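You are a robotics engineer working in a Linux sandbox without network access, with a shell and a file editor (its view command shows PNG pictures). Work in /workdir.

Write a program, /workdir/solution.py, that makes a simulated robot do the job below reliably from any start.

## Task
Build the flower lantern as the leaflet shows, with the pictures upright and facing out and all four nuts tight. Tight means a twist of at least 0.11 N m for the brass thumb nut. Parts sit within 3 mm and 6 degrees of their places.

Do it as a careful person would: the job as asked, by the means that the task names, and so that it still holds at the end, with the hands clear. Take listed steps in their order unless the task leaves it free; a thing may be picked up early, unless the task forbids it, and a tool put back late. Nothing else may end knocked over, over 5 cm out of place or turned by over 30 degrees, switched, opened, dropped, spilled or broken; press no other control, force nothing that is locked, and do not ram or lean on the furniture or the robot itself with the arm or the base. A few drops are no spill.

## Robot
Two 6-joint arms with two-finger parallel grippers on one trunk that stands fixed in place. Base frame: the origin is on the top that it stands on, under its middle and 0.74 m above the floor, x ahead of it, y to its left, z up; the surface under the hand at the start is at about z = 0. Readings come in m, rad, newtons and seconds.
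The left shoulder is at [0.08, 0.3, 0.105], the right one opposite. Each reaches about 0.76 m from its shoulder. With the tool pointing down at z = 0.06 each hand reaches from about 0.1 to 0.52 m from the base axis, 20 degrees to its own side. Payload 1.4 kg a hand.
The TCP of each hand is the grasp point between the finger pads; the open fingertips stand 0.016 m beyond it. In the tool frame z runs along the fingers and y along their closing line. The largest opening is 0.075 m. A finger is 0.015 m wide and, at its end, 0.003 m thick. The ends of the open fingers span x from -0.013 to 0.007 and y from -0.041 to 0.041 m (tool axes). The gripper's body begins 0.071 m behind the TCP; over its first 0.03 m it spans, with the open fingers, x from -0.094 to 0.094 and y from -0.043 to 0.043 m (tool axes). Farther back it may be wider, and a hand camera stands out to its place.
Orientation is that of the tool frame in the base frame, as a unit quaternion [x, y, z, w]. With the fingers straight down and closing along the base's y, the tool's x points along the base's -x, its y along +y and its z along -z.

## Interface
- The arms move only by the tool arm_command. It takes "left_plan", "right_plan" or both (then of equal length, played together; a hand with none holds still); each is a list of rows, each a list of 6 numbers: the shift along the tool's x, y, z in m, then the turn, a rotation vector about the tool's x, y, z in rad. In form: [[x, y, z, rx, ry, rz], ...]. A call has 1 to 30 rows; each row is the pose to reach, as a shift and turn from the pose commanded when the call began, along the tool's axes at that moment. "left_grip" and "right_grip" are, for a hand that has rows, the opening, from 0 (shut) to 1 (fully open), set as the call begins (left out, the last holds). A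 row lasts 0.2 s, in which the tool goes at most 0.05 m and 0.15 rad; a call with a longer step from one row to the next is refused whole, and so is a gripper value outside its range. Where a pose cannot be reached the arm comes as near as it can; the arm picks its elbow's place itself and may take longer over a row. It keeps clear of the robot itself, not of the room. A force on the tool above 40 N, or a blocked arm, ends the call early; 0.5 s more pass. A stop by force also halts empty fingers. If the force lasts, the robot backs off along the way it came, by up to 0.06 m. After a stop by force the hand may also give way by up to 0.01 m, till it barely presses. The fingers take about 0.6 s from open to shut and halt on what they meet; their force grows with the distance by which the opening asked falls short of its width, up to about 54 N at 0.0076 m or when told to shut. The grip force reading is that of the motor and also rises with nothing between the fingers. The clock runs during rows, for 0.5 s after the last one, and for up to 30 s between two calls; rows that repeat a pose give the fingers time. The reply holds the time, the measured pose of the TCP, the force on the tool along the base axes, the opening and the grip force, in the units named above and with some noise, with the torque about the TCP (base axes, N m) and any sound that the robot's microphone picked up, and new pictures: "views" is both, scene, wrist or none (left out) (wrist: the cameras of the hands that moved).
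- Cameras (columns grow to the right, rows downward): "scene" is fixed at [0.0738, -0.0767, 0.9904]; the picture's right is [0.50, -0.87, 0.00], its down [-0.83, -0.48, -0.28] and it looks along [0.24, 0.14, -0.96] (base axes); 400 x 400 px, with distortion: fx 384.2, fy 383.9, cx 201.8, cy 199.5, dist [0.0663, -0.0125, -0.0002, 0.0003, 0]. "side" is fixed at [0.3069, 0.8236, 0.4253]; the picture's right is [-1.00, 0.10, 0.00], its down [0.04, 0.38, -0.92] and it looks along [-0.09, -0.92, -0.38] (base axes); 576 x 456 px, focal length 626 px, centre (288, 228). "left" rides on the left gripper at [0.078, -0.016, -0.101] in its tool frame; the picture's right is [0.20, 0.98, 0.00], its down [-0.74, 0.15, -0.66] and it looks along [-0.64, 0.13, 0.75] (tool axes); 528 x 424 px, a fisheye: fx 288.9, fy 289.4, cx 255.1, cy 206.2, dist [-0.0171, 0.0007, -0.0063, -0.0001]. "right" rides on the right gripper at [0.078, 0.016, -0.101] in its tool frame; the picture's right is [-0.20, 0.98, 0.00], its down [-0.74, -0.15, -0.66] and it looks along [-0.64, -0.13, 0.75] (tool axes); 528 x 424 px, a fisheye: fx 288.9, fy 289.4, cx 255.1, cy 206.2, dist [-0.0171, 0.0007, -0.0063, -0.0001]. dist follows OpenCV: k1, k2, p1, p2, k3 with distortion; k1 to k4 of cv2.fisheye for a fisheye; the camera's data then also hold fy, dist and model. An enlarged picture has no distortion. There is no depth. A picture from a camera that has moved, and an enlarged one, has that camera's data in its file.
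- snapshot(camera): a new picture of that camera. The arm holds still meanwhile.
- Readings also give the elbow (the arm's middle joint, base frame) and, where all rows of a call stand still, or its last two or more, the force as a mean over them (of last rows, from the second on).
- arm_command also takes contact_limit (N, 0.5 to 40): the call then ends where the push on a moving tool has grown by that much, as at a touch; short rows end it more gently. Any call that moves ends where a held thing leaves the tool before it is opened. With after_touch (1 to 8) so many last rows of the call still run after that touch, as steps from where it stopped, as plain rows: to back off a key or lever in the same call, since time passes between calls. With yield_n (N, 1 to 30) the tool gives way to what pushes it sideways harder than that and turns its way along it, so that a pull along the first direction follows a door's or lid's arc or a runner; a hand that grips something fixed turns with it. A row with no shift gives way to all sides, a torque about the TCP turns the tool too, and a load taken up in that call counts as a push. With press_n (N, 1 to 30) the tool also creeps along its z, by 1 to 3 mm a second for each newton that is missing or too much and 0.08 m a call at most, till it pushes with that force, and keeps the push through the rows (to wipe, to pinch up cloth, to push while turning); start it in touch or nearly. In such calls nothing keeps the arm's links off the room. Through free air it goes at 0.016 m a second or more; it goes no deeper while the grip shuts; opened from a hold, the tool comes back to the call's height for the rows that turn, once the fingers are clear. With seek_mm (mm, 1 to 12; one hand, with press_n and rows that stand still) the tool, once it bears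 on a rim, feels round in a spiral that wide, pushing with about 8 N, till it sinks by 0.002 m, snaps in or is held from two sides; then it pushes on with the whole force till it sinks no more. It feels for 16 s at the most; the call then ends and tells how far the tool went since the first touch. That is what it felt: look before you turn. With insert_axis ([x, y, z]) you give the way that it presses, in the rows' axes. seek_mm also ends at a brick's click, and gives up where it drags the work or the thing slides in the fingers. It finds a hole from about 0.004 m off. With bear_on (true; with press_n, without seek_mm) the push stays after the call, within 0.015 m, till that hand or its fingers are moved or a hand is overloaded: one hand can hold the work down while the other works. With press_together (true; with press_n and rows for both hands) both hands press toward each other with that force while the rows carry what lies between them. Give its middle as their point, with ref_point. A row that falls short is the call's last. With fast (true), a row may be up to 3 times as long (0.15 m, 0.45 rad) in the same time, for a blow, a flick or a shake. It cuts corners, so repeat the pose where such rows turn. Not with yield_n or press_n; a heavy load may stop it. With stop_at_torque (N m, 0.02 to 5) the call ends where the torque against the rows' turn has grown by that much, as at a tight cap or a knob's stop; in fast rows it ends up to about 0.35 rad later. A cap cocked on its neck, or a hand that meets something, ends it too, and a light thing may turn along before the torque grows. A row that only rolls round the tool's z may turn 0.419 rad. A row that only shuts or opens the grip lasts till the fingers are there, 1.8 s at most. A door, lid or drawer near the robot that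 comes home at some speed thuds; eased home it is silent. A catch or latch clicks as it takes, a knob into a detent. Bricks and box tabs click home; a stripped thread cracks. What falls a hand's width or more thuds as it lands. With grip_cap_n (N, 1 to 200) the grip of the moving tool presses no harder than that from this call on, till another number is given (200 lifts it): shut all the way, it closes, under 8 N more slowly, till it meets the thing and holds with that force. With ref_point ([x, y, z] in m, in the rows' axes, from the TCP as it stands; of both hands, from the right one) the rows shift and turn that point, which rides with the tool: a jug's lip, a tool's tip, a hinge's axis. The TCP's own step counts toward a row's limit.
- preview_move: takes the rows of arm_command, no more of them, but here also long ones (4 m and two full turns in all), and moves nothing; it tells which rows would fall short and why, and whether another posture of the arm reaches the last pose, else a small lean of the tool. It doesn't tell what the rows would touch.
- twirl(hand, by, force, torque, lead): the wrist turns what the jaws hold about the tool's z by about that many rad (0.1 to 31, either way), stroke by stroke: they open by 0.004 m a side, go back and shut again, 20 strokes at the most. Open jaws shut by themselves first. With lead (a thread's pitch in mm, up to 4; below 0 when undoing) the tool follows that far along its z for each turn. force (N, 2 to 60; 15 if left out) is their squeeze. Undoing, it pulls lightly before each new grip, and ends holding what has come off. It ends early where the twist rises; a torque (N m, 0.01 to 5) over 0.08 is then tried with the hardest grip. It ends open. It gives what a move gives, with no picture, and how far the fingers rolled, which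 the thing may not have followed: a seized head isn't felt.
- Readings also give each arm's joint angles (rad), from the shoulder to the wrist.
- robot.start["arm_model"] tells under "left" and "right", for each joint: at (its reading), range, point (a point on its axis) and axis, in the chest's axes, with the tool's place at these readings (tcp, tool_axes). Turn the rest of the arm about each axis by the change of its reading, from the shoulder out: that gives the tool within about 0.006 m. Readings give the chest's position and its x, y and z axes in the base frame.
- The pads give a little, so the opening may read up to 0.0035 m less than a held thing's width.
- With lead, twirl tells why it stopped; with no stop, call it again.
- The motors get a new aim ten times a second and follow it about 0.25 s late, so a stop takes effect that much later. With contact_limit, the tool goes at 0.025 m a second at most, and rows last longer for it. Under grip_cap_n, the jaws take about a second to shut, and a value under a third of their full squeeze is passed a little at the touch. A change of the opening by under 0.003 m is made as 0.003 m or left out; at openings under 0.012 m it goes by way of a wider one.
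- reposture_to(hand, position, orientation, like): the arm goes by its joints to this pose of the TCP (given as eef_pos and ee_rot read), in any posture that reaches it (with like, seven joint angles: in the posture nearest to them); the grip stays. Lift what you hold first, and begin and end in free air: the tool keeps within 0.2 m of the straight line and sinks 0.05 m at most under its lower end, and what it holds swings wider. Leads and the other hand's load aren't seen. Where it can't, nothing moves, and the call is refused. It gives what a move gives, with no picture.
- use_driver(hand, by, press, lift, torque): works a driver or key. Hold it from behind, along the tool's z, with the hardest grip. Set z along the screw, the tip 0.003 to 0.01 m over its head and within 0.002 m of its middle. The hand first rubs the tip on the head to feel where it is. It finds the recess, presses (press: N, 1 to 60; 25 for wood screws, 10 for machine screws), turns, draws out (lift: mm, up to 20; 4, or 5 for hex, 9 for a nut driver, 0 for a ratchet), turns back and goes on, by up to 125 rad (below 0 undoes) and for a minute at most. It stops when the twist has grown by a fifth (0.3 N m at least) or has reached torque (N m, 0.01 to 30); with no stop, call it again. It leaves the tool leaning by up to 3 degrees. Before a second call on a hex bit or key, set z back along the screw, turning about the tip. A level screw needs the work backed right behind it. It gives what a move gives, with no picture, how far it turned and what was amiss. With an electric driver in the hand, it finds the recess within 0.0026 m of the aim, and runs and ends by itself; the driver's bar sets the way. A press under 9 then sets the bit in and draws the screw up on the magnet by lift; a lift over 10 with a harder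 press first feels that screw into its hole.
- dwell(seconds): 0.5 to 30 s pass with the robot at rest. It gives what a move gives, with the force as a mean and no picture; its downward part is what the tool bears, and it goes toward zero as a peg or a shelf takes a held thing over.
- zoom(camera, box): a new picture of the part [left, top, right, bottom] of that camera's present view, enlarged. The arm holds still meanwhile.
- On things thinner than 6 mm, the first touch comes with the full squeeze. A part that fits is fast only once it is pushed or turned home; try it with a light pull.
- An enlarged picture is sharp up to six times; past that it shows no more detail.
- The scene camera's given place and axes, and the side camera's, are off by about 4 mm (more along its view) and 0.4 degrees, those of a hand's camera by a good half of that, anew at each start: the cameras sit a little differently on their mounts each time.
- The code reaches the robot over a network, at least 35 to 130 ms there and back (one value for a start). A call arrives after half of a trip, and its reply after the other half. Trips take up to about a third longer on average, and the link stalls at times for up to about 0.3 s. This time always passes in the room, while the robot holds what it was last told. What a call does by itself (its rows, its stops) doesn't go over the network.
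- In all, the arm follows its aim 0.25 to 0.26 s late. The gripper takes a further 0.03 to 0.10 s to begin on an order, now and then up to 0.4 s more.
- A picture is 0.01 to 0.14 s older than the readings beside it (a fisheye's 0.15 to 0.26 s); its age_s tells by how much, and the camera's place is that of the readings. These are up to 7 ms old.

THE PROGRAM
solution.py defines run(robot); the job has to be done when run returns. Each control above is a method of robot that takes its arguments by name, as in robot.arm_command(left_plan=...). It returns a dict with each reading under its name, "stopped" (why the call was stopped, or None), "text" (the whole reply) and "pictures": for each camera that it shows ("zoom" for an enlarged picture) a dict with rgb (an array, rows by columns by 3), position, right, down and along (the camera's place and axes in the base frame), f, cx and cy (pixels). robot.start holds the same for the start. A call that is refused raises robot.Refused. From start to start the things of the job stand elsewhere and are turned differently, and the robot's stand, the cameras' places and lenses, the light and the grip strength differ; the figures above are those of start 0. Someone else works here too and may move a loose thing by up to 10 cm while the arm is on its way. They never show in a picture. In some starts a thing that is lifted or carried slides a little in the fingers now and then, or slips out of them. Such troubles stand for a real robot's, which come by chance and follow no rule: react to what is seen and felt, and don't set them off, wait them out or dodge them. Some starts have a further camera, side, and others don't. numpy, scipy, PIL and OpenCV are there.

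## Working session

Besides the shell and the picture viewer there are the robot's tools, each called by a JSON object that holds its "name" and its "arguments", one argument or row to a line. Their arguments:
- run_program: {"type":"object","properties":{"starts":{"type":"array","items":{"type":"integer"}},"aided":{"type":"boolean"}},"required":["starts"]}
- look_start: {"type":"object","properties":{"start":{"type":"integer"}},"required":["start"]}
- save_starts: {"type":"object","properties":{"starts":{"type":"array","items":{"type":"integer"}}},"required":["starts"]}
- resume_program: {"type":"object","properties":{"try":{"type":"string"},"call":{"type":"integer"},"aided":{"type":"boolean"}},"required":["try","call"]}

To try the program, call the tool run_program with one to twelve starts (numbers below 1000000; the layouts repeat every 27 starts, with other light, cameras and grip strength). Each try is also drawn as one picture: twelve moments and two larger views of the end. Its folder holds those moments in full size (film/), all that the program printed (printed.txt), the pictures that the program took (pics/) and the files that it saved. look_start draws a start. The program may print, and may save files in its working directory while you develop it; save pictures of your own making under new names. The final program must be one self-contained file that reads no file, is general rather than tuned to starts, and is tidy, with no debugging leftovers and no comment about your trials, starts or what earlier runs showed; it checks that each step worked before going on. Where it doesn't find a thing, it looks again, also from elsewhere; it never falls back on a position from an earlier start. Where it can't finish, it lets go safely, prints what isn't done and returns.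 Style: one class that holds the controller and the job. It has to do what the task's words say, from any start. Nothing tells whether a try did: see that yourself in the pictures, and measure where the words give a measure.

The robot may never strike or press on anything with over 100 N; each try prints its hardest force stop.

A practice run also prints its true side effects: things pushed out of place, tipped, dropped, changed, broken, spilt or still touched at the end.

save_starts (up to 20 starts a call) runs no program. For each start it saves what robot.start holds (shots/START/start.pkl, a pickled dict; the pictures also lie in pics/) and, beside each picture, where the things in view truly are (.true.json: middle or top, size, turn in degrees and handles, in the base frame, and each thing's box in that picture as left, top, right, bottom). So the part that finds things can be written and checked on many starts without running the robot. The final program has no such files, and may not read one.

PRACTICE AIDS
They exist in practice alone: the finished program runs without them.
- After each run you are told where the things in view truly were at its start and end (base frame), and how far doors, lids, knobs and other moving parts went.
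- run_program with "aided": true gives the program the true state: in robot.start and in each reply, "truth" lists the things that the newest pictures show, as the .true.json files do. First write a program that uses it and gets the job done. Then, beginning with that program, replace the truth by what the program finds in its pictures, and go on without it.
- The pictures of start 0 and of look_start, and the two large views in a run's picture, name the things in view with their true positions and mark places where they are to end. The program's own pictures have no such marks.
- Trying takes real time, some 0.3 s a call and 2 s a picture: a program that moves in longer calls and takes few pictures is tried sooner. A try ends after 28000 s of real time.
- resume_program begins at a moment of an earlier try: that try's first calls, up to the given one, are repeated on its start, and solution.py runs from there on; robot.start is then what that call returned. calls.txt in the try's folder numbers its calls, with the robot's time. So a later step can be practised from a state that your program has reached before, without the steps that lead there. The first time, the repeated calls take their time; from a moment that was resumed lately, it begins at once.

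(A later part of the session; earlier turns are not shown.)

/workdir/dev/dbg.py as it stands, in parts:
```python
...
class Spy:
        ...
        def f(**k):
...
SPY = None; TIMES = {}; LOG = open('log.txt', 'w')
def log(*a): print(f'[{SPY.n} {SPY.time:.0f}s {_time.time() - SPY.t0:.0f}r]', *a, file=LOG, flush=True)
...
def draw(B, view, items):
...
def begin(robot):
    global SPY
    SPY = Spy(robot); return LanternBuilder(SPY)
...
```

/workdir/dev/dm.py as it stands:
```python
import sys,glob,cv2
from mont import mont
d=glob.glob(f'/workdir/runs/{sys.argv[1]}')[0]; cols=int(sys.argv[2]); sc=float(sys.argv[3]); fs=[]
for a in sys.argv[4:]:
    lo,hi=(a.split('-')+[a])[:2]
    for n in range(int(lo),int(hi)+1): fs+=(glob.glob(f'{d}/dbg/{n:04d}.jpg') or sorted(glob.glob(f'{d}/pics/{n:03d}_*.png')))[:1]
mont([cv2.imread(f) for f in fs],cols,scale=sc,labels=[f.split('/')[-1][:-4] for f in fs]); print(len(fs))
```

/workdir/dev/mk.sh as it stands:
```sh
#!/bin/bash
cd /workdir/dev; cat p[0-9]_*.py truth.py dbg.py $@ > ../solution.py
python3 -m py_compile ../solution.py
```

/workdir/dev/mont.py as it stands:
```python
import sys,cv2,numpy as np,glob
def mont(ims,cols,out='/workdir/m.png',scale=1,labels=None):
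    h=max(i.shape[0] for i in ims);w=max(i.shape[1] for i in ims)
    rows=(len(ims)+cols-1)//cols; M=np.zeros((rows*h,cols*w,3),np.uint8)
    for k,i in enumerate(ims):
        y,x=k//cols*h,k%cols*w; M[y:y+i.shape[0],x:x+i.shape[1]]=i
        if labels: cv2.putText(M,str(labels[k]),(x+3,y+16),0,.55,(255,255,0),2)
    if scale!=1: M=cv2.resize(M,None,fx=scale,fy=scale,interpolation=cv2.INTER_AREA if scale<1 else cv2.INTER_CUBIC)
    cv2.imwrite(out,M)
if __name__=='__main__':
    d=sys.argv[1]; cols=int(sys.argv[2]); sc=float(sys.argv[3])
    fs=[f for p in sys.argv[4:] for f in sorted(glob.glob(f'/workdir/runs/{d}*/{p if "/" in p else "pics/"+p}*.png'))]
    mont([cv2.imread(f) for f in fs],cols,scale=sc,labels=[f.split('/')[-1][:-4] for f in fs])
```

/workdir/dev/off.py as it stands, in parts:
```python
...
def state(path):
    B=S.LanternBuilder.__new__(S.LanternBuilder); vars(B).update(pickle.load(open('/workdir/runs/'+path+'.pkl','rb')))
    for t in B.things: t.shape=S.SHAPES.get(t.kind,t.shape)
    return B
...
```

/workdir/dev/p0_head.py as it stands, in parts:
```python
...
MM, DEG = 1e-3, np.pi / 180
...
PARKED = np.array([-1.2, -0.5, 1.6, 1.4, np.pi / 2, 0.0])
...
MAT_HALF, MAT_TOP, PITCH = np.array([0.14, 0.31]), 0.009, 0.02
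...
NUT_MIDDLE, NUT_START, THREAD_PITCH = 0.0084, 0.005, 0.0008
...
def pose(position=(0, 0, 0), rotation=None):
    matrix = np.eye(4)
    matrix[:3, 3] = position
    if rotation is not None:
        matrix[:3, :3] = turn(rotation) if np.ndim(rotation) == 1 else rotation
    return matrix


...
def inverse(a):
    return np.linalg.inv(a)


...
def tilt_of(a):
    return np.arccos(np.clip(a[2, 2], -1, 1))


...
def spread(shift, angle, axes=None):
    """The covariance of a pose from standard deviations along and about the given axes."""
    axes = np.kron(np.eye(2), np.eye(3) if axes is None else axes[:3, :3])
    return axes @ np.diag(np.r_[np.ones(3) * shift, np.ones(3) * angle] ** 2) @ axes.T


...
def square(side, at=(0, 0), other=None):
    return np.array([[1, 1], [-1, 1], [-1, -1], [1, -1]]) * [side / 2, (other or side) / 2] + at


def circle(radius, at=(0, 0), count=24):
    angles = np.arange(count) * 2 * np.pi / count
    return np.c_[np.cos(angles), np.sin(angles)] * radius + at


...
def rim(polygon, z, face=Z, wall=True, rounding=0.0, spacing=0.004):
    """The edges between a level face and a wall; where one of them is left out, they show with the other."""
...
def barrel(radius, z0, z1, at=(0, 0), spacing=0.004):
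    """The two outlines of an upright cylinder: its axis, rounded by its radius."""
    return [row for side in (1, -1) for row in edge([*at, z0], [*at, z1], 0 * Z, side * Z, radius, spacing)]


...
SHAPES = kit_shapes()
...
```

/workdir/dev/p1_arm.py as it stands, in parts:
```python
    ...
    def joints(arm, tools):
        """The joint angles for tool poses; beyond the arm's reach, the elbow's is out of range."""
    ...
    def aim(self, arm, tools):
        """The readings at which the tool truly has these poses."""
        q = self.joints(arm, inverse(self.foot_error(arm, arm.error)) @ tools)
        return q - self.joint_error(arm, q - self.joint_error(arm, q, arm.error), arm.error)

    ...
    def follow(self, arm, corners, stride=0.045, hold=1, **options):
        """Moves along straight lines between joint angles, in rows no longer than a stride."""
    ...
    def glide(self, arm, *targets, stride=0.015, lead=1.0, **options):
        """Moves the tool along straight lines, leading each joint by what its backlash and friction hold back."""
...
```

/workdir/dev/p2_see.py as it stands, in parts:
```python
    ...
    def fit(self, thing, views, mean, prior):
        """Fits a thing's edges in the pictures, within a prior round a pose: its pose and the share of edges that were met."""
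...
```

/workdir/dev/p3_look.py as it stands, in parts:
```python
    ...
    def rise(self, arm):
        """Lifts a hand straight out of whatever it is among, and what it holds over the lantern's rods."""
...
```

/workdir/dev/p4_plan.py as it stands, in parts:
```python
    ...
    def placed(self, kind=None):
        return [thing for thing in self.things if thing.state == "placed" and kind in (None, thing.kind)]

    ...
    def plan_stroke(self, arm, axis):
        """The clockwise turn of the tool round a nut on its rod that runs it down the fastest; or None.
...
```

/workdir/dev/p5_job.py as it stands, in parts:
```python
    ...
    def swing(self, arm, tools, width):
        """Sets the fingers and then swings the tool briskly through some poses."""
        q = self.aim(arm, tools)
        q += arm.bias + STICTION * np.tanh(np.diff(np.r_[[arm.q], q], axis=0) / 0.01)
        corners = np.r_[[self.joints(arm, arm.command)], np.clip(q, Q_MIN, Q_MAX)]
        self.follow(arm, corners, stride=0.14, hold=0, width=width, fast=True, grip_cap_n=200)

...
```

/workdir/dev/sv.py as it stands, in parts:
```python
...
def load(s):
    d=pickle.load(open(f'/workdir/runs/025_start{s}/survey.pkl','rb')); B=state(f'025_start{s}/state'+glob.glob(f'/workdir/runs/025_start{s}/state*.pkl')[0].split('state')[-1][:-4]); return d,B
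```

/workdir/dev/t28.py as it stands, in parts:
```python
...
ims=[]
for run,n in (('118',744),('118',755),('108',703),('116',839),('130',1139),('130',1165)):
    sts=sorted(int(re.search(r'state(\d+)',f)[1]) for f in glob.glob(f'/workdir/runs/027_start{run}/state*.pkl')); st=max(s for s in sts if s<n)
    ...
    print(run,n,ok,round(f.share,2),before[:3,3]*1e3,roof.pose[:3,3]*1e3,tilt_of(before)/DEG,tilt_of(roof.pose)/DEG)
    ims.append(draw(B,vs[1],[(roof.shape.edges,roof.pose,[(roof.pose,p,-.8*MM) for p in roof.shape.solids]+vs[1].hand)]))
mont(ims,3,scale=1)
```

View /workdir/m.png

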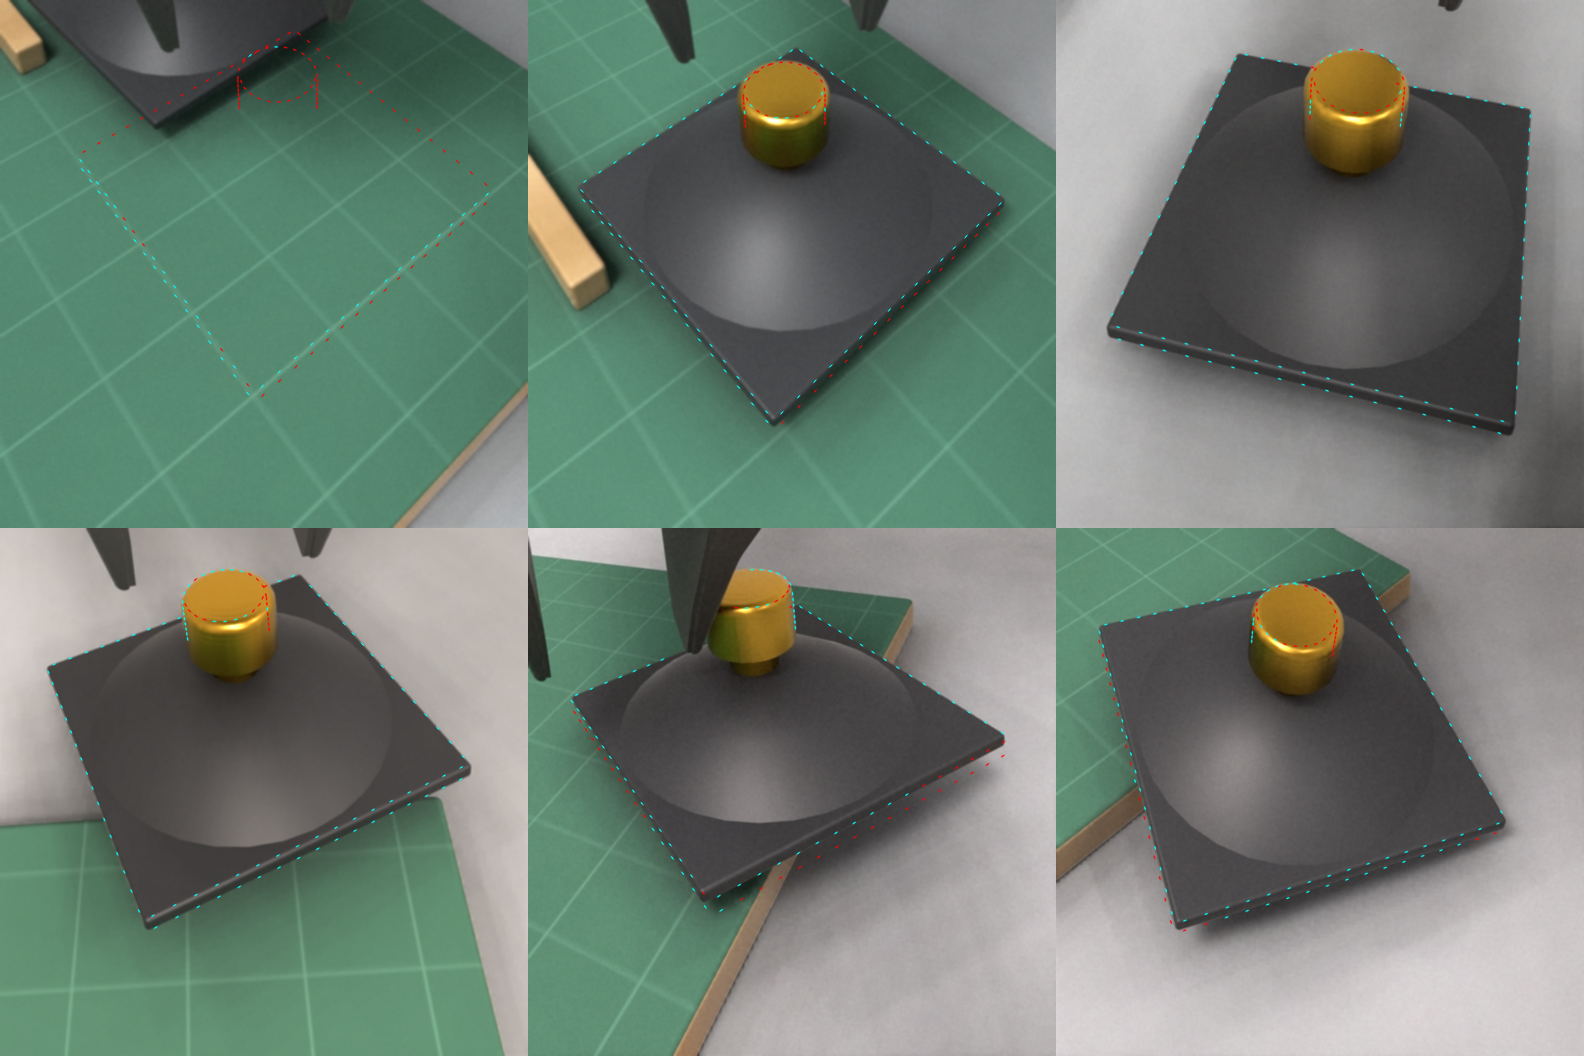

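```bash
cd /workdir/dev; cat >> t28.py <<'EOF'
EOF
python3 - <<'EOF'
s=open('/workdir/dev/t28.py').read()
s=s.replace("ims=[]","ims=[]; cases=[]").replace("('118',744),","").replace("    ims.append(","    cases.append((B,roof,vs)); ims.append(").replace("mont(ims,3,scale=1)","")
s+='''
def shape(p):
    R,E,L,K,H,KF,D,rr=np.array(p)*MM
    rows=rim(square(R),E,rounding=.4*MM)+rim(square(R),L,-Z,rounding=.4*MM)+rim(circle(K),H,rounding=rr)+barrel(K,KF+MM,H-2*MM,spacing=.0015)+rim(circle(K),KF,-Z,rounding=.3*MM)+rim(circle(D,count=32),E,wall=False,spacing=1)
    return types.SimpleNamespace(**dict(vars(SHAPES['roof']),edges=np.array(rows)))
def score(p,show=False):
    sh=shape(p); t=0; ims=[]
    for B,roof,vs in cases:
        roof.shape=sh; B.rng=np.random.default_rng(0); f=B.fit(roof,vs,roof.pose,spread(.7*MM,.7*DEG)); t+=f.share/len(cases)
        if show: roof.pose=f.pose; print(f.share,f.pose[:3,3]*1e3,tilt_of(f.pose)/DEG); ims.append(draw(B,vs[1],[(sh.edges,f.pose,[(f.pose,p,-.8*MM) for p in sh.solids]+vs[1].hand)]))
    if show: mont(ims,3,scale=1)
    return t
p=np.array([65.7,9.6,6,9,41,29,31,1.5]); best=score(p,True); print(best)
for step in (.6,.3):
    for i in range(len(p)):
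        for s in (1,-1):
            while True:
                q=p.copy(); q[i]+=s*step; v=score(q)
                if v<=best+.002: break
                p,best=q,v
    print(p,best); best=score(p,True)
'''
open('/workdir/dev/t28.py','w').write(s)
EOF
time python3 t28.py
```

```text
118 755 True 0.68 [ 351.19 -499.39    9.5 ] [ 351.41 -499.7     9.24] 1.6496024772983804 0.29091540255990556
108 703 True 0.83 [ 88.   -68.47   0.13] [ 88.07 -68.18   0.41] 0.010486595000537603 0.6060616240674752
116 839 True 0.82 [ 253.21 -564.99    5.34] [ 252.94 -567.6     6.52] 9.563082045397621 10.738652958493573
130 1139 True 0.64 [ 242.1  -396.68   10.63] [ 240.39 -400.08   10.04] 3.659383801367578 1.1601139681354928
130 1165 True 0.75 [ 216.32 -412.97    5.46] [ 215.41 -411.56    7.58] 12.113806990261788 10.747485620314093
0.7844311377245509 [ 351.84 -500.02    8.61] 0.5264882322702028
0.7616279069767442 [ 88.06 -68.14   0.46] 0.6218385284208963
0.6573426573426573 [ 252.78 -567.08    6.83] 10.329430804119337
0.5967741935483871 [ 241.4  -401.3     9.38] 0.23838169828183373
0.8164794007490637 [ 216.15 -412.55    6.36] 11.431336617156255
0.7233310592682807
[65.7  9.6  7.2  9.  40.4 28.4 31.   1.5] 0.8242790869323918
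0.7874251497005988 [ 351.39 -499.66    9.28] 0.21876166073131675
0.872093023255814 [ 88.04 -67.8    0.54] 0.09832777926801063
0.8426573426573427 [ 252.78 -566.96    7.04] 10.522440636042788
0.7903225806451613 [ 241.3  -401.09    9.51] 0.22355247233186826
0.8288973384030418 [ 215.84 -412.2     6.83] 11.256081525767407
[66.   9.6  7.2  9.  40.4 28.4 31.   1.8] 0.8478951717621315
0.7874251497005988 [ 351.55 -499.76    9.  ] 0.42819504613638065
0.9011627906976745 [ 88.1  -68.19   0.02] 0.15653913607383257
0.8706293706293706 [ 252.79 -567.18    6.69] 10.75429632820125
0.8225806451612904 [ 241.37 -401.17    9.42] 0.46938099262723915
0.8576779026217228 [ 215.96 -412.2     6.68] 11.13923325516495
real	0m18.914s
user	0m34.515s
sys	0m1.356s
```

```bash
cd /workdir/runs; awk -F'[[ ]' '$2>=990 && $2<=1136' 027_start130/log.txt | grep -E "   nut|TWIST|TROUB|fit frame|SEATED" | cut -c1-120 | sed 's/fit frame placed//' | head -48; for s in 108 116 118; do echo $s; grep -E "   nut|TWIST" 027_start$s/log.txt | sed -E 's/.*nut True \[ *([-0-9.]+) +([-0-9.]+) +([-0-9.]+) *\]mm/\3/; s/.*TWIST/T/' | tr '\n' ' ' | sed 's/\] /]\n/g' | tr -s ' '; grep -c "not settled" 027_start$s/log.txt; done
```

```text
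[1000 1440s 2751r]     [-0.57  0.06  0.04]mm [-0.02 -0.    0.19]deg share 0.92 95
[1013 1450s 2766r]     [-0.14  0.35  0.03]mm [-0.02  0.    0.07]deg share 0.91 95
[1018 1454s 2774r]     [-0.29 -0.03 -0.06]mm [ 0.    0.01  0.21]deg share 0.9 21
[1021 1456s 2778r]     [ 0.11  0.15 -0.11]mm [-0.    0.01  0.02]deg share 0.89 18
[1021 1456s 2778r]    nut True [-0.14  0.19  5.2 ]mm 
[1021 1456s 2778r]    SEATED nut [-0.14  0.19  5.2 ]mm [ 0.17  0.48 -0.17]deg
[1023 1456s 2781r]     [ 0.02  0.03 -0.11]mm [ 0.    0.01  0.  ]deg share 0.89 18
[1023 1456s 2781r]    nut True [-0.04  0.16  5.2 ]mm 
[1025 1469s 2808r] TROUBLE a nut has left the fingers advance:1779 fasten:1760 screw:1560
[1030 1474s 2817r]     [ 4.98  1.1  -0.02]mm [ 0.01  0.01 -7.15]deg share 0.36 97
[1030 1474s 2817r]     [11.45 -5.24  0.03]mm [-0.01  0.   -7.27]deg share 0.61 121
[1030 1474s 2817r]    nut True [-0.11  0.1   5.25]mm 
[1032 1480s 2828r] TROUBLE a nut has left the fingers advance:1779 fasten:1760 screw:1560
[1037 1485s 2839r]     [10.1   0.1  -0.01]mm [-0.01  0.01  0.07]deg share 0.85 91
[1037 1485s 2839r]    nut True [-0.02  0.03  5.14]mm 
[1039 1492s 2849r] TROUBLE a nut has left the fingers advance:1779 fasten:1760 screw:1560
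[1044 1497s 2855r]     [ 1.9   0.19  0.64]mm [ 0.04 -0.09 -1.81]deg share 0.93 83
[1044 1497s 2856r]    nut True [-0.13  0.19  5.04]mm 
[1046 1503s 2866r] TROUBLE a nut has left the fingers advance:1779 fasten:1760 screw:1560
[1051 1509s 2875r]     [ 1.59  0.15  0.2 ]mm [ 0.02 -0.03 -0.14]deg share 0.92 86
[1051 1509s 2875r]    nut True [-0.11  0.09  4.87]mm 
[1059 1526s 2905r]     [ 0.07 -0.21 -0.01]mm [ 0.    0.   -0.11]deg share 0.85 13
[1059 1526s 2905r]    nut True [-0.41 -0.05  4.5 ]mm 
[1067 1540s 2935r]     [ 0.56  0.34  0.07]mm [ 0.01 -0.01 -0.04]deg share 0.92 11
[1067 1540s 2935r]    nut True [-0.3   0.04  3.62]mm 
[1075 1555s 2964r]     [-0.13  0.37  0.01]mm [ 0.01  0.01  0.25]deg share 1.0 12
[1075 1555s 2964r]    nut True [-0.31  0.16  3.09]mm 
[1083 1569s 2993r]     [ 0.66  0.52  0.15]mm [ 0.01 -0.03 -0.23]deg share 0.75 9
[1083 1569s 2993r]    nut True [-0.28  0.07  2.44]mm 
[1091 1584s 3024r]     [-0.08 -0.43 -0.09]mm [-0.    0.02 -0.2 ]deg share 0.93 14
[1091 1584s 3024r]    nut True [-0.28  0.19  1.83]mm 
[1099 1599s 3054r]     [-0.07 -0.4  -0.09]mm [-0.    0.02 -0.26]deg share 0.93 14
[1099 1599s 3055r]    nut True [-0.3  -0.01  1.22]mm 
[1107 1614s 3084r]     [ 0.32  0.31  0.04]mm [ 0.01 -0.    0.06]deg share 1.0 13
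[1107 1614s 3084r]    nut True [-0.23 -0.06  0.52]mm 
[1115 1629s 3115r]     [ 0.04  0.6   0.07]mm [ 0.01 -0.01 -0.01]deg share 0.92 12
[1115 1629s 3115r]    nut True [-0.31  0.2   0.39]mm 
[1135 1656s 3190r]    TWIST 0.229 [  0.     2.36   3.59  11.72  12.41  17.64  19.83  19.44  20.34  21.93  22.93]
108
5.28 5. 3.76 1.82 0.57 0.4 T 0.165 [ 0. 3. 12.62 15.58 15.85 16.51 10.24]
0.03 T 0.213 [ 0. 3.11 16.58 21.28 18.58]
5.14 5.17 3.4 1.84 0.08 T 0.243 [ 0. 4.4 0.8 9.78 14.31 13.95 20.01 21.51 24.29]
5.1 4.87 3.84 2.36 2.18 1.17 0.26 T 0.199 [ 0. 0.47 13.94 12.44 6.77 0.33 9.76 12.01 14.68 17.48 19.94]
5.26 4.81 4.08 3.04 2.05 1.06 0.24 T 0.239 [ 0. 3.34 2.71 6.45 15.13 15.53 19.6 22.76 23.94]
0
116
5.41 5.11 3.85 2.38 1.05 0.7 0.62 0.69 0.64 0.56 1.21 0.6 0.34 T 0.197 [ 0. 4.27 0.35 3.68 2.9 11.43 15.6 16.61 18.6 18.96 19.65]
5.15 4.5 3.26 1.79 0.52 0.72 0.53 0.33 T 0.166 [ 0. 3.23 12.53 14.4 16.57 14.88]
0.98 0.16 T 0.215 [ 0. 3.36 7.11 15.01 20.89 21.51 18.35]
5.22 4.94 4.06 2.99 2.19 1.08 0.54 0.6 0.52 0.5 0.53 0.49 0.51 0.53 0.5 0.61 0.33 T 0.22 [ 0. 1.49 8.92 2.67 0.14 7.61 16.77 16.55 18.08 21.45 21.97]
5.17 4.7 3.71 2.55 1.37 0.49 -0.22 T 0.223 [ 0. 5.5 15.38 16.8 20.99 20.65 22.25 18.04]
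0
118
5.38 5.14 3.37 1.84 0.6 0.47 -0. T 0.2 [ 0. 4.44 8.68 13.04 15.8 17.54 20. 18.78]
5.36 5.12 3.5 2.43 0.3 T 0.254 [ 0. 4.77 12.42 16.13 19.78 20.4 20.59 25.39]
5.67 6.63 3.4 1.9 0.37 T 0.197 [ 0. 5.18 17.42 19.72 17.65]
5.31 4.99 3.22 1.63 0.09 T 0.241 [ 0. 1.4 5.28 11.84 18.92 18.77 22.27 24.13]
1
```

```bash
cd /workdir/dev; sed -n 1021,1033p ../runs/027_start130/calls.txt | tr '\n' ';'; cat > t29.py <<'EOF'
from off import *
for st in ('027_start130/state1021','027_start130/state536','027_start130/state696','027_start116/state'+sys.argv[1]):
    B=state(st); nut=[n for n in B.placed('nut') if n.twist<.1][0]; arm=B.working
    axis=(B.base.pose@nut.seat)[:3,3]+Z*NUT_START
    s=B.plan_stroke(arm,axis); print(st,arm.name,axis,'pace',s.pace,s.angle/DEG,'lean',np.arccos(-s.tools[0][2,2])/DEG); print(B.aim(arm,s.tools)); print('q now',arm.q, 'bias',arm.bias*1e3)
EOF
grep -m1 -A1 "SEATED nut" ../runs/027_start116/log.txt; python3 t29.py $(grep -m1 "SEATED nut" ../runs/027_start116/log.txt | awk -F'[[ ]' '{print $2}')
```

```text
1021 1456.5 s zoom;1022 1457.2 s zoom;1023 1457.3 s zoom;1024 1461.8 s arm_command;1025 1468.8 s arm_command;1026 1469.9 s arm_command;1027 1471.3 s arm_command;1028 1473.8 s arm_command;1029 1474.1 s zoom;1030 1474.2 s zoom;1031 1478.0 s arm_command;1032 1480.2 s arm_command;1033 1481.3 s arm_command;[370 435s 924r]    SEATED nut [ 0.23  0.28  5.41]mm [-0.72  0.23 -0.01]deg
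[370 435s 924r] STATE saved {'arm_command': 643, 'snapshot': 2, 'zoom': 177} cpu 67
027_start130/state1021 right [ 0.47 -0.13  0.14] pace 0.17359258524116464 120.00000000000001 lean 18.000000000000007
[[ 0.41  0.65  0.76  1.5   1.27 -1.03]
 [ 0.42  0.6   0.86  1.39  1.32 -0.76]
 [ 0.42  0.56  0.93  1.3   1.4  -0.45]
 [ 0.43  0.54  0.97  1.25  1.51 -0.1 ]
 [ 0.45  0.54  0.96  1.26  1.62  0.24]
 [ 0.46  0.56  0.92  1.31  1.71  0.54]
 [ 0.46  0.61  0.85  1.4   1.79  0.85]
 [ 0.47  0.65  0.77  1.49  1.83  1.08]]
q now [0.45 0.52 0.99 1.24 1.65 0.32] bias [ 2.41 -4.18  6.03  6.96 -7.09  4.  ]
027_start130/state536 right [ 0.37 -0.09  0.14] pace 0.23096710150820132 187.5 lean 6.000000000000026
[[ 0.72  0.4   1.17  1.5   1.45 -1.56]
 [ 0.71  0.43  1.13  1.47  1.45 -1.17]
 [ 0.7   0.45  1.1   1.45  1.47 -0.83]
 [ 0.68  0.47  1.07  1.44  1.5  -0.49]
 [ 0.66  0.48  1.06  1.43  1.54 -0.13]
 [ 0.64  0.48  1.06  1.43  1.57  0.2 ]
 [ 0.62  0.47  1.07  1.44  1.61  0.57]
 [ 0.6   0.45  1.1   1.45  1.63  0.9 ]
 [ 0.59  0.42  1.13  1.47  1.65  1.24]
 [ 0.59  0.4   1.17  1.5   1.66  1.59]]
q now [ 0.65  0.4   1.17  1.32  1.54 -0.02] bias [-2.05 -3.62 -3.4   0.48 -0.89 -2.06]
027_start130/state696 right [ 0.35 -0.14  0.14] pace 0.2574002470829248 237.49999999999997 lean 0.0
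[[ 0.69  0.13  1.54  1.41  1.55 -1.88]
 [ 0.7   0.18  1.47  1.42  1.55 -1.52]
 [ 0.69  0.25  1.39  1.43  1.55 -1.14]
 [ 0.66  0.31  1.32  1.45  1.55 -0.78]
 [ 0.62  0.35  1.26  1.46  1.55 -0.42]
 [ 0.58  0.37  1.23  1.47  1.55 -0.08]
 [ 0.53  0.36  1.24  1.47  1.55  0.27]
 [ 0.49  0.33  1.28  1.46  1.55  0.62]
 [ 0.45  0.28  1.35  1.44  1.55  0.98]
 [ 0.43  0.23  1.42  1.43  1.55  1.31]
 [ 0.43  0.16  1.5   1.41  1.55  1.7 ]
 [ 0.44  0.11  1.55  1.41  1.55  2.01]]
q now [ 0.58  0.2   1.44  1.28  1.49 -0.38] bias [  0.9   -0.6   -0.67  -0.78 -16.45   0.97]
027_start116/state370 right [ 0.28 -0.21  0.14] pace 0.26039113945244835 237.49999999999997 lean 0.0
[[ 0.54 -0.14  1.82  1.49  1.57 -1.98]
 [ 0.55 -0.08  1.76  1.48  1.57 -1.58]
 [ 0.53 -0.02  1.7   1.48  1.57 -1.21]
 [ 0.49  0.04  1.65  1.48  1.57 -0.81]
 [ 0.44  0.08  1.61  1.48  1.57 -0.43]
 [ 0.37  0.09  1.6   1.48  1.57 -0.06]
 [ 0.31  0.07  1.61  1.48  1.57  0.32]
 [ 0.26  0.03  1.66  1.48  1.57  0.7 ]
 [ 0.22 -0.03  1.71  1.48  1.57  1.1 ]
 [ 0.21 -0.09  1.77  1.48  1.57  1.48]
 [ 0.22 -0.14  1.82  1.49  1.57  1.84]]
q now [ 0.39 -0.08  1.76  1.32  1.53 -0.34] bias [-1.97 -5.24  0.34  0.51 -1.17 -4.24]
```

```bash
cd /workdir/dev; sed -n 983,1062p ../runs/027_start130/calls.txt | awk '{printf "%s %s %s; ", $1,$2,substr($4,1,1)}'; python3 dm.py 027_start130 4 0.7 1022-1023 1029-1030 1036-1037 1043-1044
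```

```text
983 1425.8 z; 984 1427.2 a; 985 1430.2 a; 986 1430.5 z; 987 1430.6 z; 988 1431.7 a; 989 1432.5 a; 990 1433.3 a; 991 1434.0 a; 992 1434.8 a; 993 1435.5 a; 994 1436.3 a; 995 1437.1 a; 996 1437.8 a; 997 1438.6 a; 998 1439.8 a; 999 1440.1 z; 1000 1440.2 z; 1001 1441.5 a; 1002 1442.2 a; 1003 1443.0 a; 1004 1443.7 a; 1005 1444.5 a; 1006 1445.3 a; 1007 1446.1 a; 1008 1446.9 a; 1009 1447.7 a; 1010 1449.2 a; 1011 1450.4 a; 1012 1450.7 z; 1013 1450.8 z; 1014 1452.0 a; 1015 1452.7 a; 1016 1454.1 a; 1017 1454.4 z; 1018 1454.5 z; 1019 1456.1 a; 1020 1456.4 z; 1021 1456.5 z; 1022 1457.2 z; 1023 1457.3 z; 1024 1461.8 a; 1025 1468.8 a; 1026 1469.9 a; 1027 1471.3 a; 1028 1473.8 a; 1029 1474.1 z; 1030 1474.2 z; 1031 1478.0 a; 1032 1480.2 a; 1033 1481.3 a; 1034 1482.7 a; 1035 1485.4 a; 1036 1485.7 z; 1037 1485.8 z; 1038 1489.3 a; 1039 1491.5 a; 1040 1492.7 a; 1041 1494.0 a; 1042 1496.7 a; 1043 1497.0 z; 1044 1497.1 z; 1045 1500.4 a; 1046 1502.7 a; 1047 1504.7 a; 1048 1506.2 a; 1049 1508.6 a; 1050 1508.9 z; 1051 1509.0 z; 1052 1512.3 a; 1053 1514.3 a; 1054 1516.5 a; 1055 1518.7 a; 1056 1521.1 a; 1057 1523.3 a; 1058 1525.5 a; 1059 1525.8 z; 1060 1527.1 a; 1061 1529.2 a; 1062 1531.4 a; 8
```

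View /workdir/m.png

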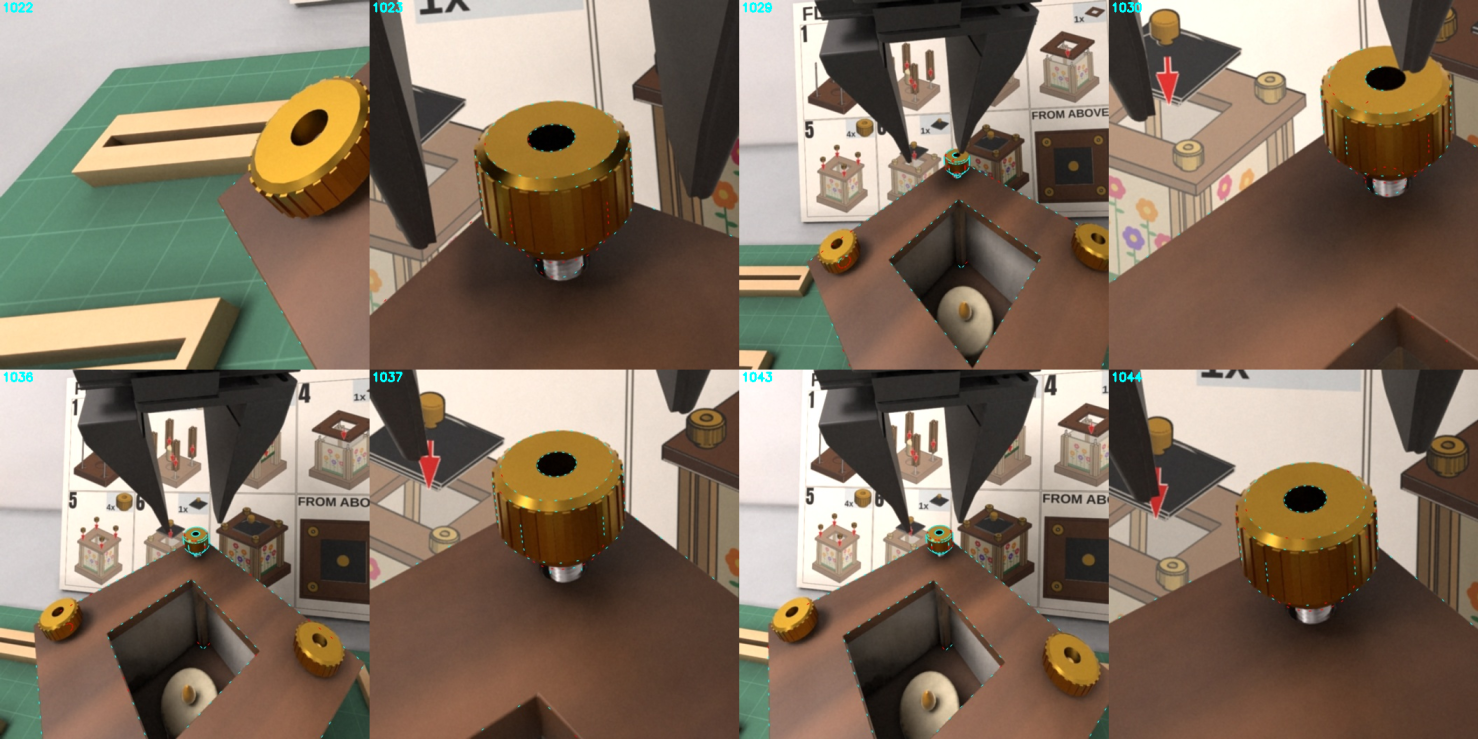

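```bash
cd /workdir/dev; cat > x11.py <<'EOF'
def run(robot):
    B = begin(robot); B.mat = pose([.365, .1, MAT_TOP])
    for arm in B.arms.values():
        B.rise(arm); B.follow(arm, [PARKED])
    arm = B.arms['right']
    B.follow(arm, [np.array([0.0, 0.3, 1.1, 1.2, 1.57, 0.0])])
    for r in (0.33, 0.40, 0.43, 0.445, 0.46, 0.475, 0.49):
        axis = np.array([.06 + r, -.3, 0.14]); s = B.plan_stroke(arm, axis)
        if not s: log(r, 'none'); continue
        rows = s.tools; log('r', r, 'angle', s.angle / DEG, 'lean', np.arccos(-rows[0][2, 2]) / DEG, 'q0', B.aim(arm, rows[0]), 'q1', B.aim(arm, rows[-1]))
        B.follow(arm, [B.aim(arm, rows[len(rows) // 2])])
        t = SPY.time; B.glide(arm, *rows[:len(rows) // 2][::-1], width=.03); log('  glide', round(SPY.time - t, 1), (B.joints(arm, arm.command) - arm.q) * 1e3)
        steps = inverse(arm.command) @ rows[1:]
        log('  ', robot.preview_move(right_plan=np.c_[steps[:, :3, 3], Rotation.from_matrix(steps[:, :3, :3]).as_rotvec()].tolist())['text'][:200])
        for k in range(2):
            for way, w in ((rows[1:], .0145), (rows[-2::-1], .03)):
                t = SPY.time; B.swing(arm, way, w); log('  swing', len(way), round(SPY.time - t, 1), (B.joints(arm, arm.command) - arm.q) * 1e3, arm.opening, [l for l in SPY.last['text'].split('\n') if l.startswith('right') and not l.startswith('right_')])
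EOF
./mk.sh x11.py; python3 - <<'EOF'
import pickle
d=pickle.load(open('/workdir/shots/0/start.pkl','rb'))
for j in d['arm_model']['right']['joints'] if 'joints' in d['arm_model']['right'] else d['arm_model']['right']: print(j)
EOF
```

```text
at
range
point
axis
slides
tcp
tool_axes
```

{"name": "run_program", "arguments": {
  "starts": [128],
  "aided": true
}}

```text
start 128: the program ran to its end; ended at 120 s after 54 calls; force stops 0; side effects: none; picture: runs/029_start128/film.png
truly, at the start (base frame, m): lantern base middle [0.365, 0.1, 0.077], turned -90.0 degrees; battery candle middle [0.475, 0.042, 0.04], turned -15.0 degrees; grooved corner post middle [0.269, 0.225, 0.06], turned -90.0 degrees; grooved corner post middle [0.333, 0.225, 0.06], turned -90.0 degrees; grooved corner post middle [0.397, 0.225, 0.06], turned -90.0 degrees; grooved corner post middle [0.461, 0.225, 0.06], turned -90.0 degrees; flower panel middle [0.272, 0.325, 0.056], turned -90.0 degrees; flower panel middle [0.336, 0.325, 0.056], turned -90.0 degrees; flower panel middle [0.4, 0.325, 0.056], turned -90.0 degrees; flower panel middle [0.464, 0.325, 0.056], turned -90.0 degrees; lantern top frame middle [0.449, -0.163, 0.017], turned 88.0 degrees; lantern roof middle [0.207, -0.082, 0.026], turned -11.0 degrees; brass thumb nut middle [0.442, -0.064, 0.016], turned 135.0 degrees; brass thumb nut middle [0.299, -0.146, 0.016], turned 7.0 degrees; brass thumb nut middle [0.258, 0.018, 0.016], turned -114.0 degrees; brass thumb nut middle [0.287, -0.247, 0.007], turned -3.0 degrees
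truly, at the end (base frame, m): lantern base middle [0.365, 0.1, 0.077], turned -90.0 degrees; battery candle middle [0.475, 0.042, 0.04], turned -15.0 degrees; grooved corner post middle [0.269, 0.225, 0.06], turned -90.0 degrees; grooved corner post middle [0.333, 0.225, 0.06], turned -90.0 degrees; grooved corner post middle [0.397, 0.225, 0.06], turned -90.0 degrees; grooved corner post middle [0.461, 0.225, 0.06], turned -90.0 degrees; flower panel middle [0.272, 0.325, 0.056], turned -90.0 degrees; flower panel middle [0.336, 0.325, 0.056], turned -90.0 degrees; flower panel middle [0.4, 0.325, 0.056], turned -90.0 degrees; flower panel middle [0.464, 0.325, 0.056], turned -90.0 degrees; lantern top frame middle [0.449, -0.163, 0.017], turned 88.0 degrees; lantern roof middle [0.207, -0.082, 0.026], turned -11.0 degrees; brass thumb nut middle [0.442, -0.064, 0.016], turned 135.0 degrees; brass thumb nut middle [0.299, -0.146, 0.016], turned 7.0 degrees; brass thumb nut middle [0.258, 0.018, 0.016], turned -114.0 degrees; brass thumb nut middle [0.287, -0.247, 0.007], turned -3.0 degrees
```

```bash
cat /workdir/runs/029_start128/log.txt | cut -c1-200
```

```text
[5 13s 10r] r 0.33 angle 220.0 lean 3.0000000000000444 q0 [ 0.1   0.2   1.46  1.5   1.52 -1.82] q1 [-0.1   0.2   1.46  1.5   1.62  1.82]
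[7 20s 16r]   glide 4.8 [ 0.78 -2.78 -0.84  2.34  4.18  1.72]
[7 20s 17r]    right hand would fall short: row 8, 9, 10 (row 8: joint 4, 6 at its end (1 is at the shoulder); short by 0.001 m and 2.897 rad; another posture of the arm reaches the last pose)
[8 23s 19r]   swing 10 3.4 [-1.06 -5.06  0.84  5.72 -2.51  1.05] 0.0146 ["right joints allow a turn about the tool's z of: [0.175, -0.873]"]
[9 26s 22r]   swing 10 3.2 [ 2.64 -8.84 11.9  -3.8  -3.53  1.48] 0.0297 ["right joints allow a turn about the tool's z of: [0.698, -0.175]"]
[10 29s 24r]   swing 10 3.2 [-0.21 -7.5   4.61  4.78  0.27  6.36] 0.0146 ["right joints allow a turn about the tool's z of: [0.175, -0.873]"]
[11 32s 27r]   swing 10 3.2 [ 2.   -6.01  7.96  2.77 -0.2  -0.41] 0.0297 ["right joints allow a turn about the tool's z of: [0.698, -0.175]"]
[11 32s 27r] r 0.4 angle 135.0 lean 18.000000000000007 q0 [-0.03  0.49  1.05  1.49  1.28 -1.19] q1 [ 0.03  0.49  1.05  1.49  1.86  1.19]
[13 41s 34r]   glide 4.0 [-2.65  8.9  -7.9   5.19 -7.28 -3.11]
[13 41s 34r]    every row is in reach
[14 43s 36r]   swing 7 2.5 [ 4.41  2.51  1.1  -2.1   6.4   5.18] 0.0146 ["right joints allow a turn about the tool's z of: [0.698, -0.349]"]
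[15 45s 37r]   swing 7 2.3 [ 0.74 -0.25  5.3  -8.3  -1.17 -2.13] 0.0297 ["right joints allow a turn about the tool's z of: [0.349, -0.698]"]
[16 48s 39r]   swing 7 2.4 [ 1.72 -0.23  5.93 -9.86  6.8  -0.06] 0.0146 ["right joints allow a turn about the tool's z of: [0.698, -0.349]"]
[17 50s 41r]   swing 7 2.4 [ -4.13  10.28 -11.25   6.5   -5.48  -2.44] 0.0297 ["right joints allow a turn about the tool's z of: [0.349, -0.698]"]
[17 50s 41r] r 0.43 angle 110.0 lean 18.000000000000007 q0 [-0.03  0.61  0.85  1.5   1.31 -0.96] q1 [ 0.03  0.61  0.85  1.5   1.83  0.96]
[19 56s 45r]   glide 2.9 [ -0.44  11.48 -11.53   5.86  -5.67  -5.02]
[19 56s 46r]    every row is in reach
[20 58s 47r]   swing 6 2.3 [ 5.34 -0.47  2.39 -5.65  4.83  2.58] 0.0146 ["right joints allow a turn about the tool's z of: [1.047, -0.175]"]
[21 60s 49r]   swing 6 2.1 [ 0.38  9.26 -9.64  0.56 -4.12 -3.44] 0.0297 ["right joints allow a turn about the tool's z of: [0.349, -1.047]"]
[22 62s 51r]   swing 6 2.2 [ 3.38  7.59 -6.98  0.62  4.83  7.58] 0.0146 ["right joints allow a turn about the tool's z of: [1.047, -0.175]"]
[23 65s 52r]   swing 6 2.2 [-1.51  1.44  2.98 -2.23 -3.18 -2.95] 0.0297 ["right joints allow a turn about the tool's z of: [0.175, -1.047]"]
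[23 65s 52r] r 0.445 angle 105.0 lean 21.0 q0 [-0.04  0.65  0.8   1.48  1.27 -0.93] q1 [ 0.04  0.65  0.8   1.48  1.87  0.93]
[25 70s 57r]   glide 3.0 [ -4.55   8.67 -12.14   8.43  -2.54  -1.98]
[25 70s 57r]    every row is in reach
[26 72s 59r]   swing 6 2.2 [ 3.81  9.78 -7.38  7.86  2.83  5.65] 0.0146 ["right joints allow a turn about the tool's z of: [1.047, -0.349]"]
[27 74s 61r]   swing 6 2.2 [-0.61  3.91  6.34 -6.77 -4.98 -1.27] 0.0297 ["right joints allow a turn about the tool's z of: [0.349, -1.047]"]
[28 77s 63r]   swing 6 2.1 [  1.98  12.48 -16.37   9.86   4.56   3.88] 0.0146 ["right joints allow a turn about the tool's z of: [1.047, -0.349]"]
[29 79s 65r]   swing 6 2.3 [-3.07  1.85  5.75 -7.07 -2.89 -3.51] 0.0297 ["right joints allow a turn about the tool's z of: [0.349, -1.047]"]
[29 79s 65r] r 0.46 angle 90.0 lean 21.0 q0 [-0.04  0.72  0.68  1.49  1.31 -0.79] q1 [ 0.04  0.72  0.68  1.49  1.84  0.79]
[31 84s 68r]   glide 2.4 [  2.01  12.3  -12.42   2.15  -2.53   1.17]
[31 84s 68r]    every row is in reach
[32 86s 70r]   swing 6 2.2 [ 4.9   3.52  4.25  2.11  6.59  7.63] 0.0146 ["right joints allow a turn about the tool's z of: [1.222, -0.175]"]
[33 89s 72r]   swing 6 2.8 [-2.38 -0.83  1.12 -1.89 -3.03  0.69] 0.0297 ["right joints allow a turn about the tool's z of: [0.175, -1.222]"]
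[34 91s 74r]   swing 6 2.3 [ 2.66  7.87 -0.46  4.87  2.69  6.24] 0.0146 ["right joints allow a turn about the tool's z of: [1.222, -0.175]"]
[35 93s 75r]   swing 6 2.2 [-3.19  7.72  5.46  0.56 -6.22 -5.54] 0.0297 ["right joints allow a turn about the tool's z of: [0.175, -1.222]"]
[35 93s 75r] r 0.475 angle 75.0 lean 24.00000000000002 q0 [-0.04  0.71  0.7   1.4   1.31 -0.65] q1 [ 0.04  0.71  0.7   1.4   1.84  0.65]
[37 98s 79r]   glide 2.3 [-2.65  4.36  3.68 -5.18 -5.44 -0.9 ]
[37 98s 79r]    every row is in reach
[38 100s 81r]   swing 6 2.3 [ 2.97  5.55  1.07 -2.97  6.23  4.53] 0.0146 ["right joints allow a turn about the tool's z of: [1.396, -2.793]"]
[39 102s 82r]   swing 6 2.2 [ -2.4   15.28 -23.88  13.53  -5.01  -1.87] 0.0297 ["right joints allow a turn about the tool's z of: [2.793, -1.396]"]
[40 104s 85r]   swing 6 2.2 [ 5.61  9.98 -6.21  3.39  3.74  6.13] 0.0146 ["right joints allow a turn about the tool's z of: [1.396, -2.793]"]
[41 107s 86r]   swing 6 2.2 [-2.88 13.99 -9.62  2.11 -9.44 -4.41] 0.0297 ["right joints allow a turn about the tool's z of: [2.793, -1.396]"]
[41 107s 86r] r 0.49 angle 70.0 lean 29.99999999999999 q0 [-0.07  0.65  0.84  1.23  1.25 -0.61] q1 [ 0.07  0.65  0.84  1.23  1.89  0.61]
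[43 111s 90r]   glide 2.0 [ -4.48  14.67 -24.01  14.24  -9.15  -8.76]
[43 111s 90r]    every row is in reach
[44 113s 91r]   swing 6 2.4 [  5.11  12.38 -18.41   7.73   6.22   8.14] 0.0146 ["right joints allow a turn about the tool's z of: [1.396, -2.793]"]
[45 115s 93r]   swing 6 2.2 [ -4.04  11.5  -13.6    6.58  -9.42  -8.91] 0.0297 ["right joints allow a turn about the tool's z of: [2.793, -1.396]"]
[46 117s 95r]   swing 6 2.1 [ 3.66  6.47 -7.71  2.52  5.63  6.75] 0.0146 ["right joints allow a turn about the tool's z of: [1.396, -2.793]"]
[47 120s 96r]   swing 6 2.2 [  2.5   14.32 -22.68   8.52  -0.18   0.9 ] 0.0297 ["right joints allow a turn about the tool's z of: [2.793, -1.396]"]
```

```bash
cd /workdir/runs; grep -h calibrated 027_*/log.txt | sed 's/foot.*mount/mount/; s/lash.*//' ; cd ../dev; cat > t30.py <<'EOF'
from off import *
ims=[]
for s in (108,110,116,118,128,130):
    for cam in ('left','right'):
        fs=sorted(glob.glob(f'/workdir/runs/027_start{s}/pics/*_{cam}.png')); im=cv2.imread(fs[0])
        ims.append(im[200:330,140:400][::-1,::-1])
mont(ims,4,scale=1.5)
EOF
python3 t30.py; ls ../runs/027_start108/pics | head -12
```

```text
[31 41s 57r] calibrated left mount [-0.72 -0.22  1.66]mm [ 0.19  0.04  0.01]deg sd [ 0.66  0.63  0.56] 
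[31 40s 51r] calibrated right mount [-1.8   0.91 -0.12]mm [-0.01 -0.06  0.06]deg sd [ 0.73  0.69  0.55] 
[120 158s 260r] calibrated left mount [-1.94  0.56  0.21]mm [-0.01  0.01  0.11]deg sd [ 0.67  1.2   0.68] 
[28 37s 48r] calibrated right mount [ 1.85  0.95 -0.83]mm [ 0.25 -0.2  -0.08]deg sd [ 0.73  0.99  0.77] 
[28 36s 48r] calibrated right mount [-0.34 -0.99  0.42]mm [ 0.25 -0.19 -0.23]deg sd [ 0.72  0.97  0.71] 
[31 42s 55r] calibrated left mount [-0.32 -0.7  -0.51]mm [ 0.04 -0.03 -0.11]deg sd [ 0.69  0.78  0.56] 
[519 604s 1317r] calibrated right mount [-2.37  2.35  1.6 ]mm [ 0.11 -0.27 -0.13]deg sd [ 0.64  1.25  0.85] 
[31 37s 51r] calibrated left mount [ 0.62 -1.03 -2.41]mm [ 0.09 -0.05  0.  ]deg sd [ 0.72  1.01  0.8 ] 
[53 81s 130r] calibrated right mount [-2.54 -1.87 -2.32]mm [-0.04 -0.13 -0.03]deg sd [ 0.65  0.82  0.54] 
000_left.json
000_left.png
000_right.json
000_right.png
000_scene.json
000_scene.png
000_side.json
000_side.png
002_left.json
002_left.png
006_right.json
006_right.png
```

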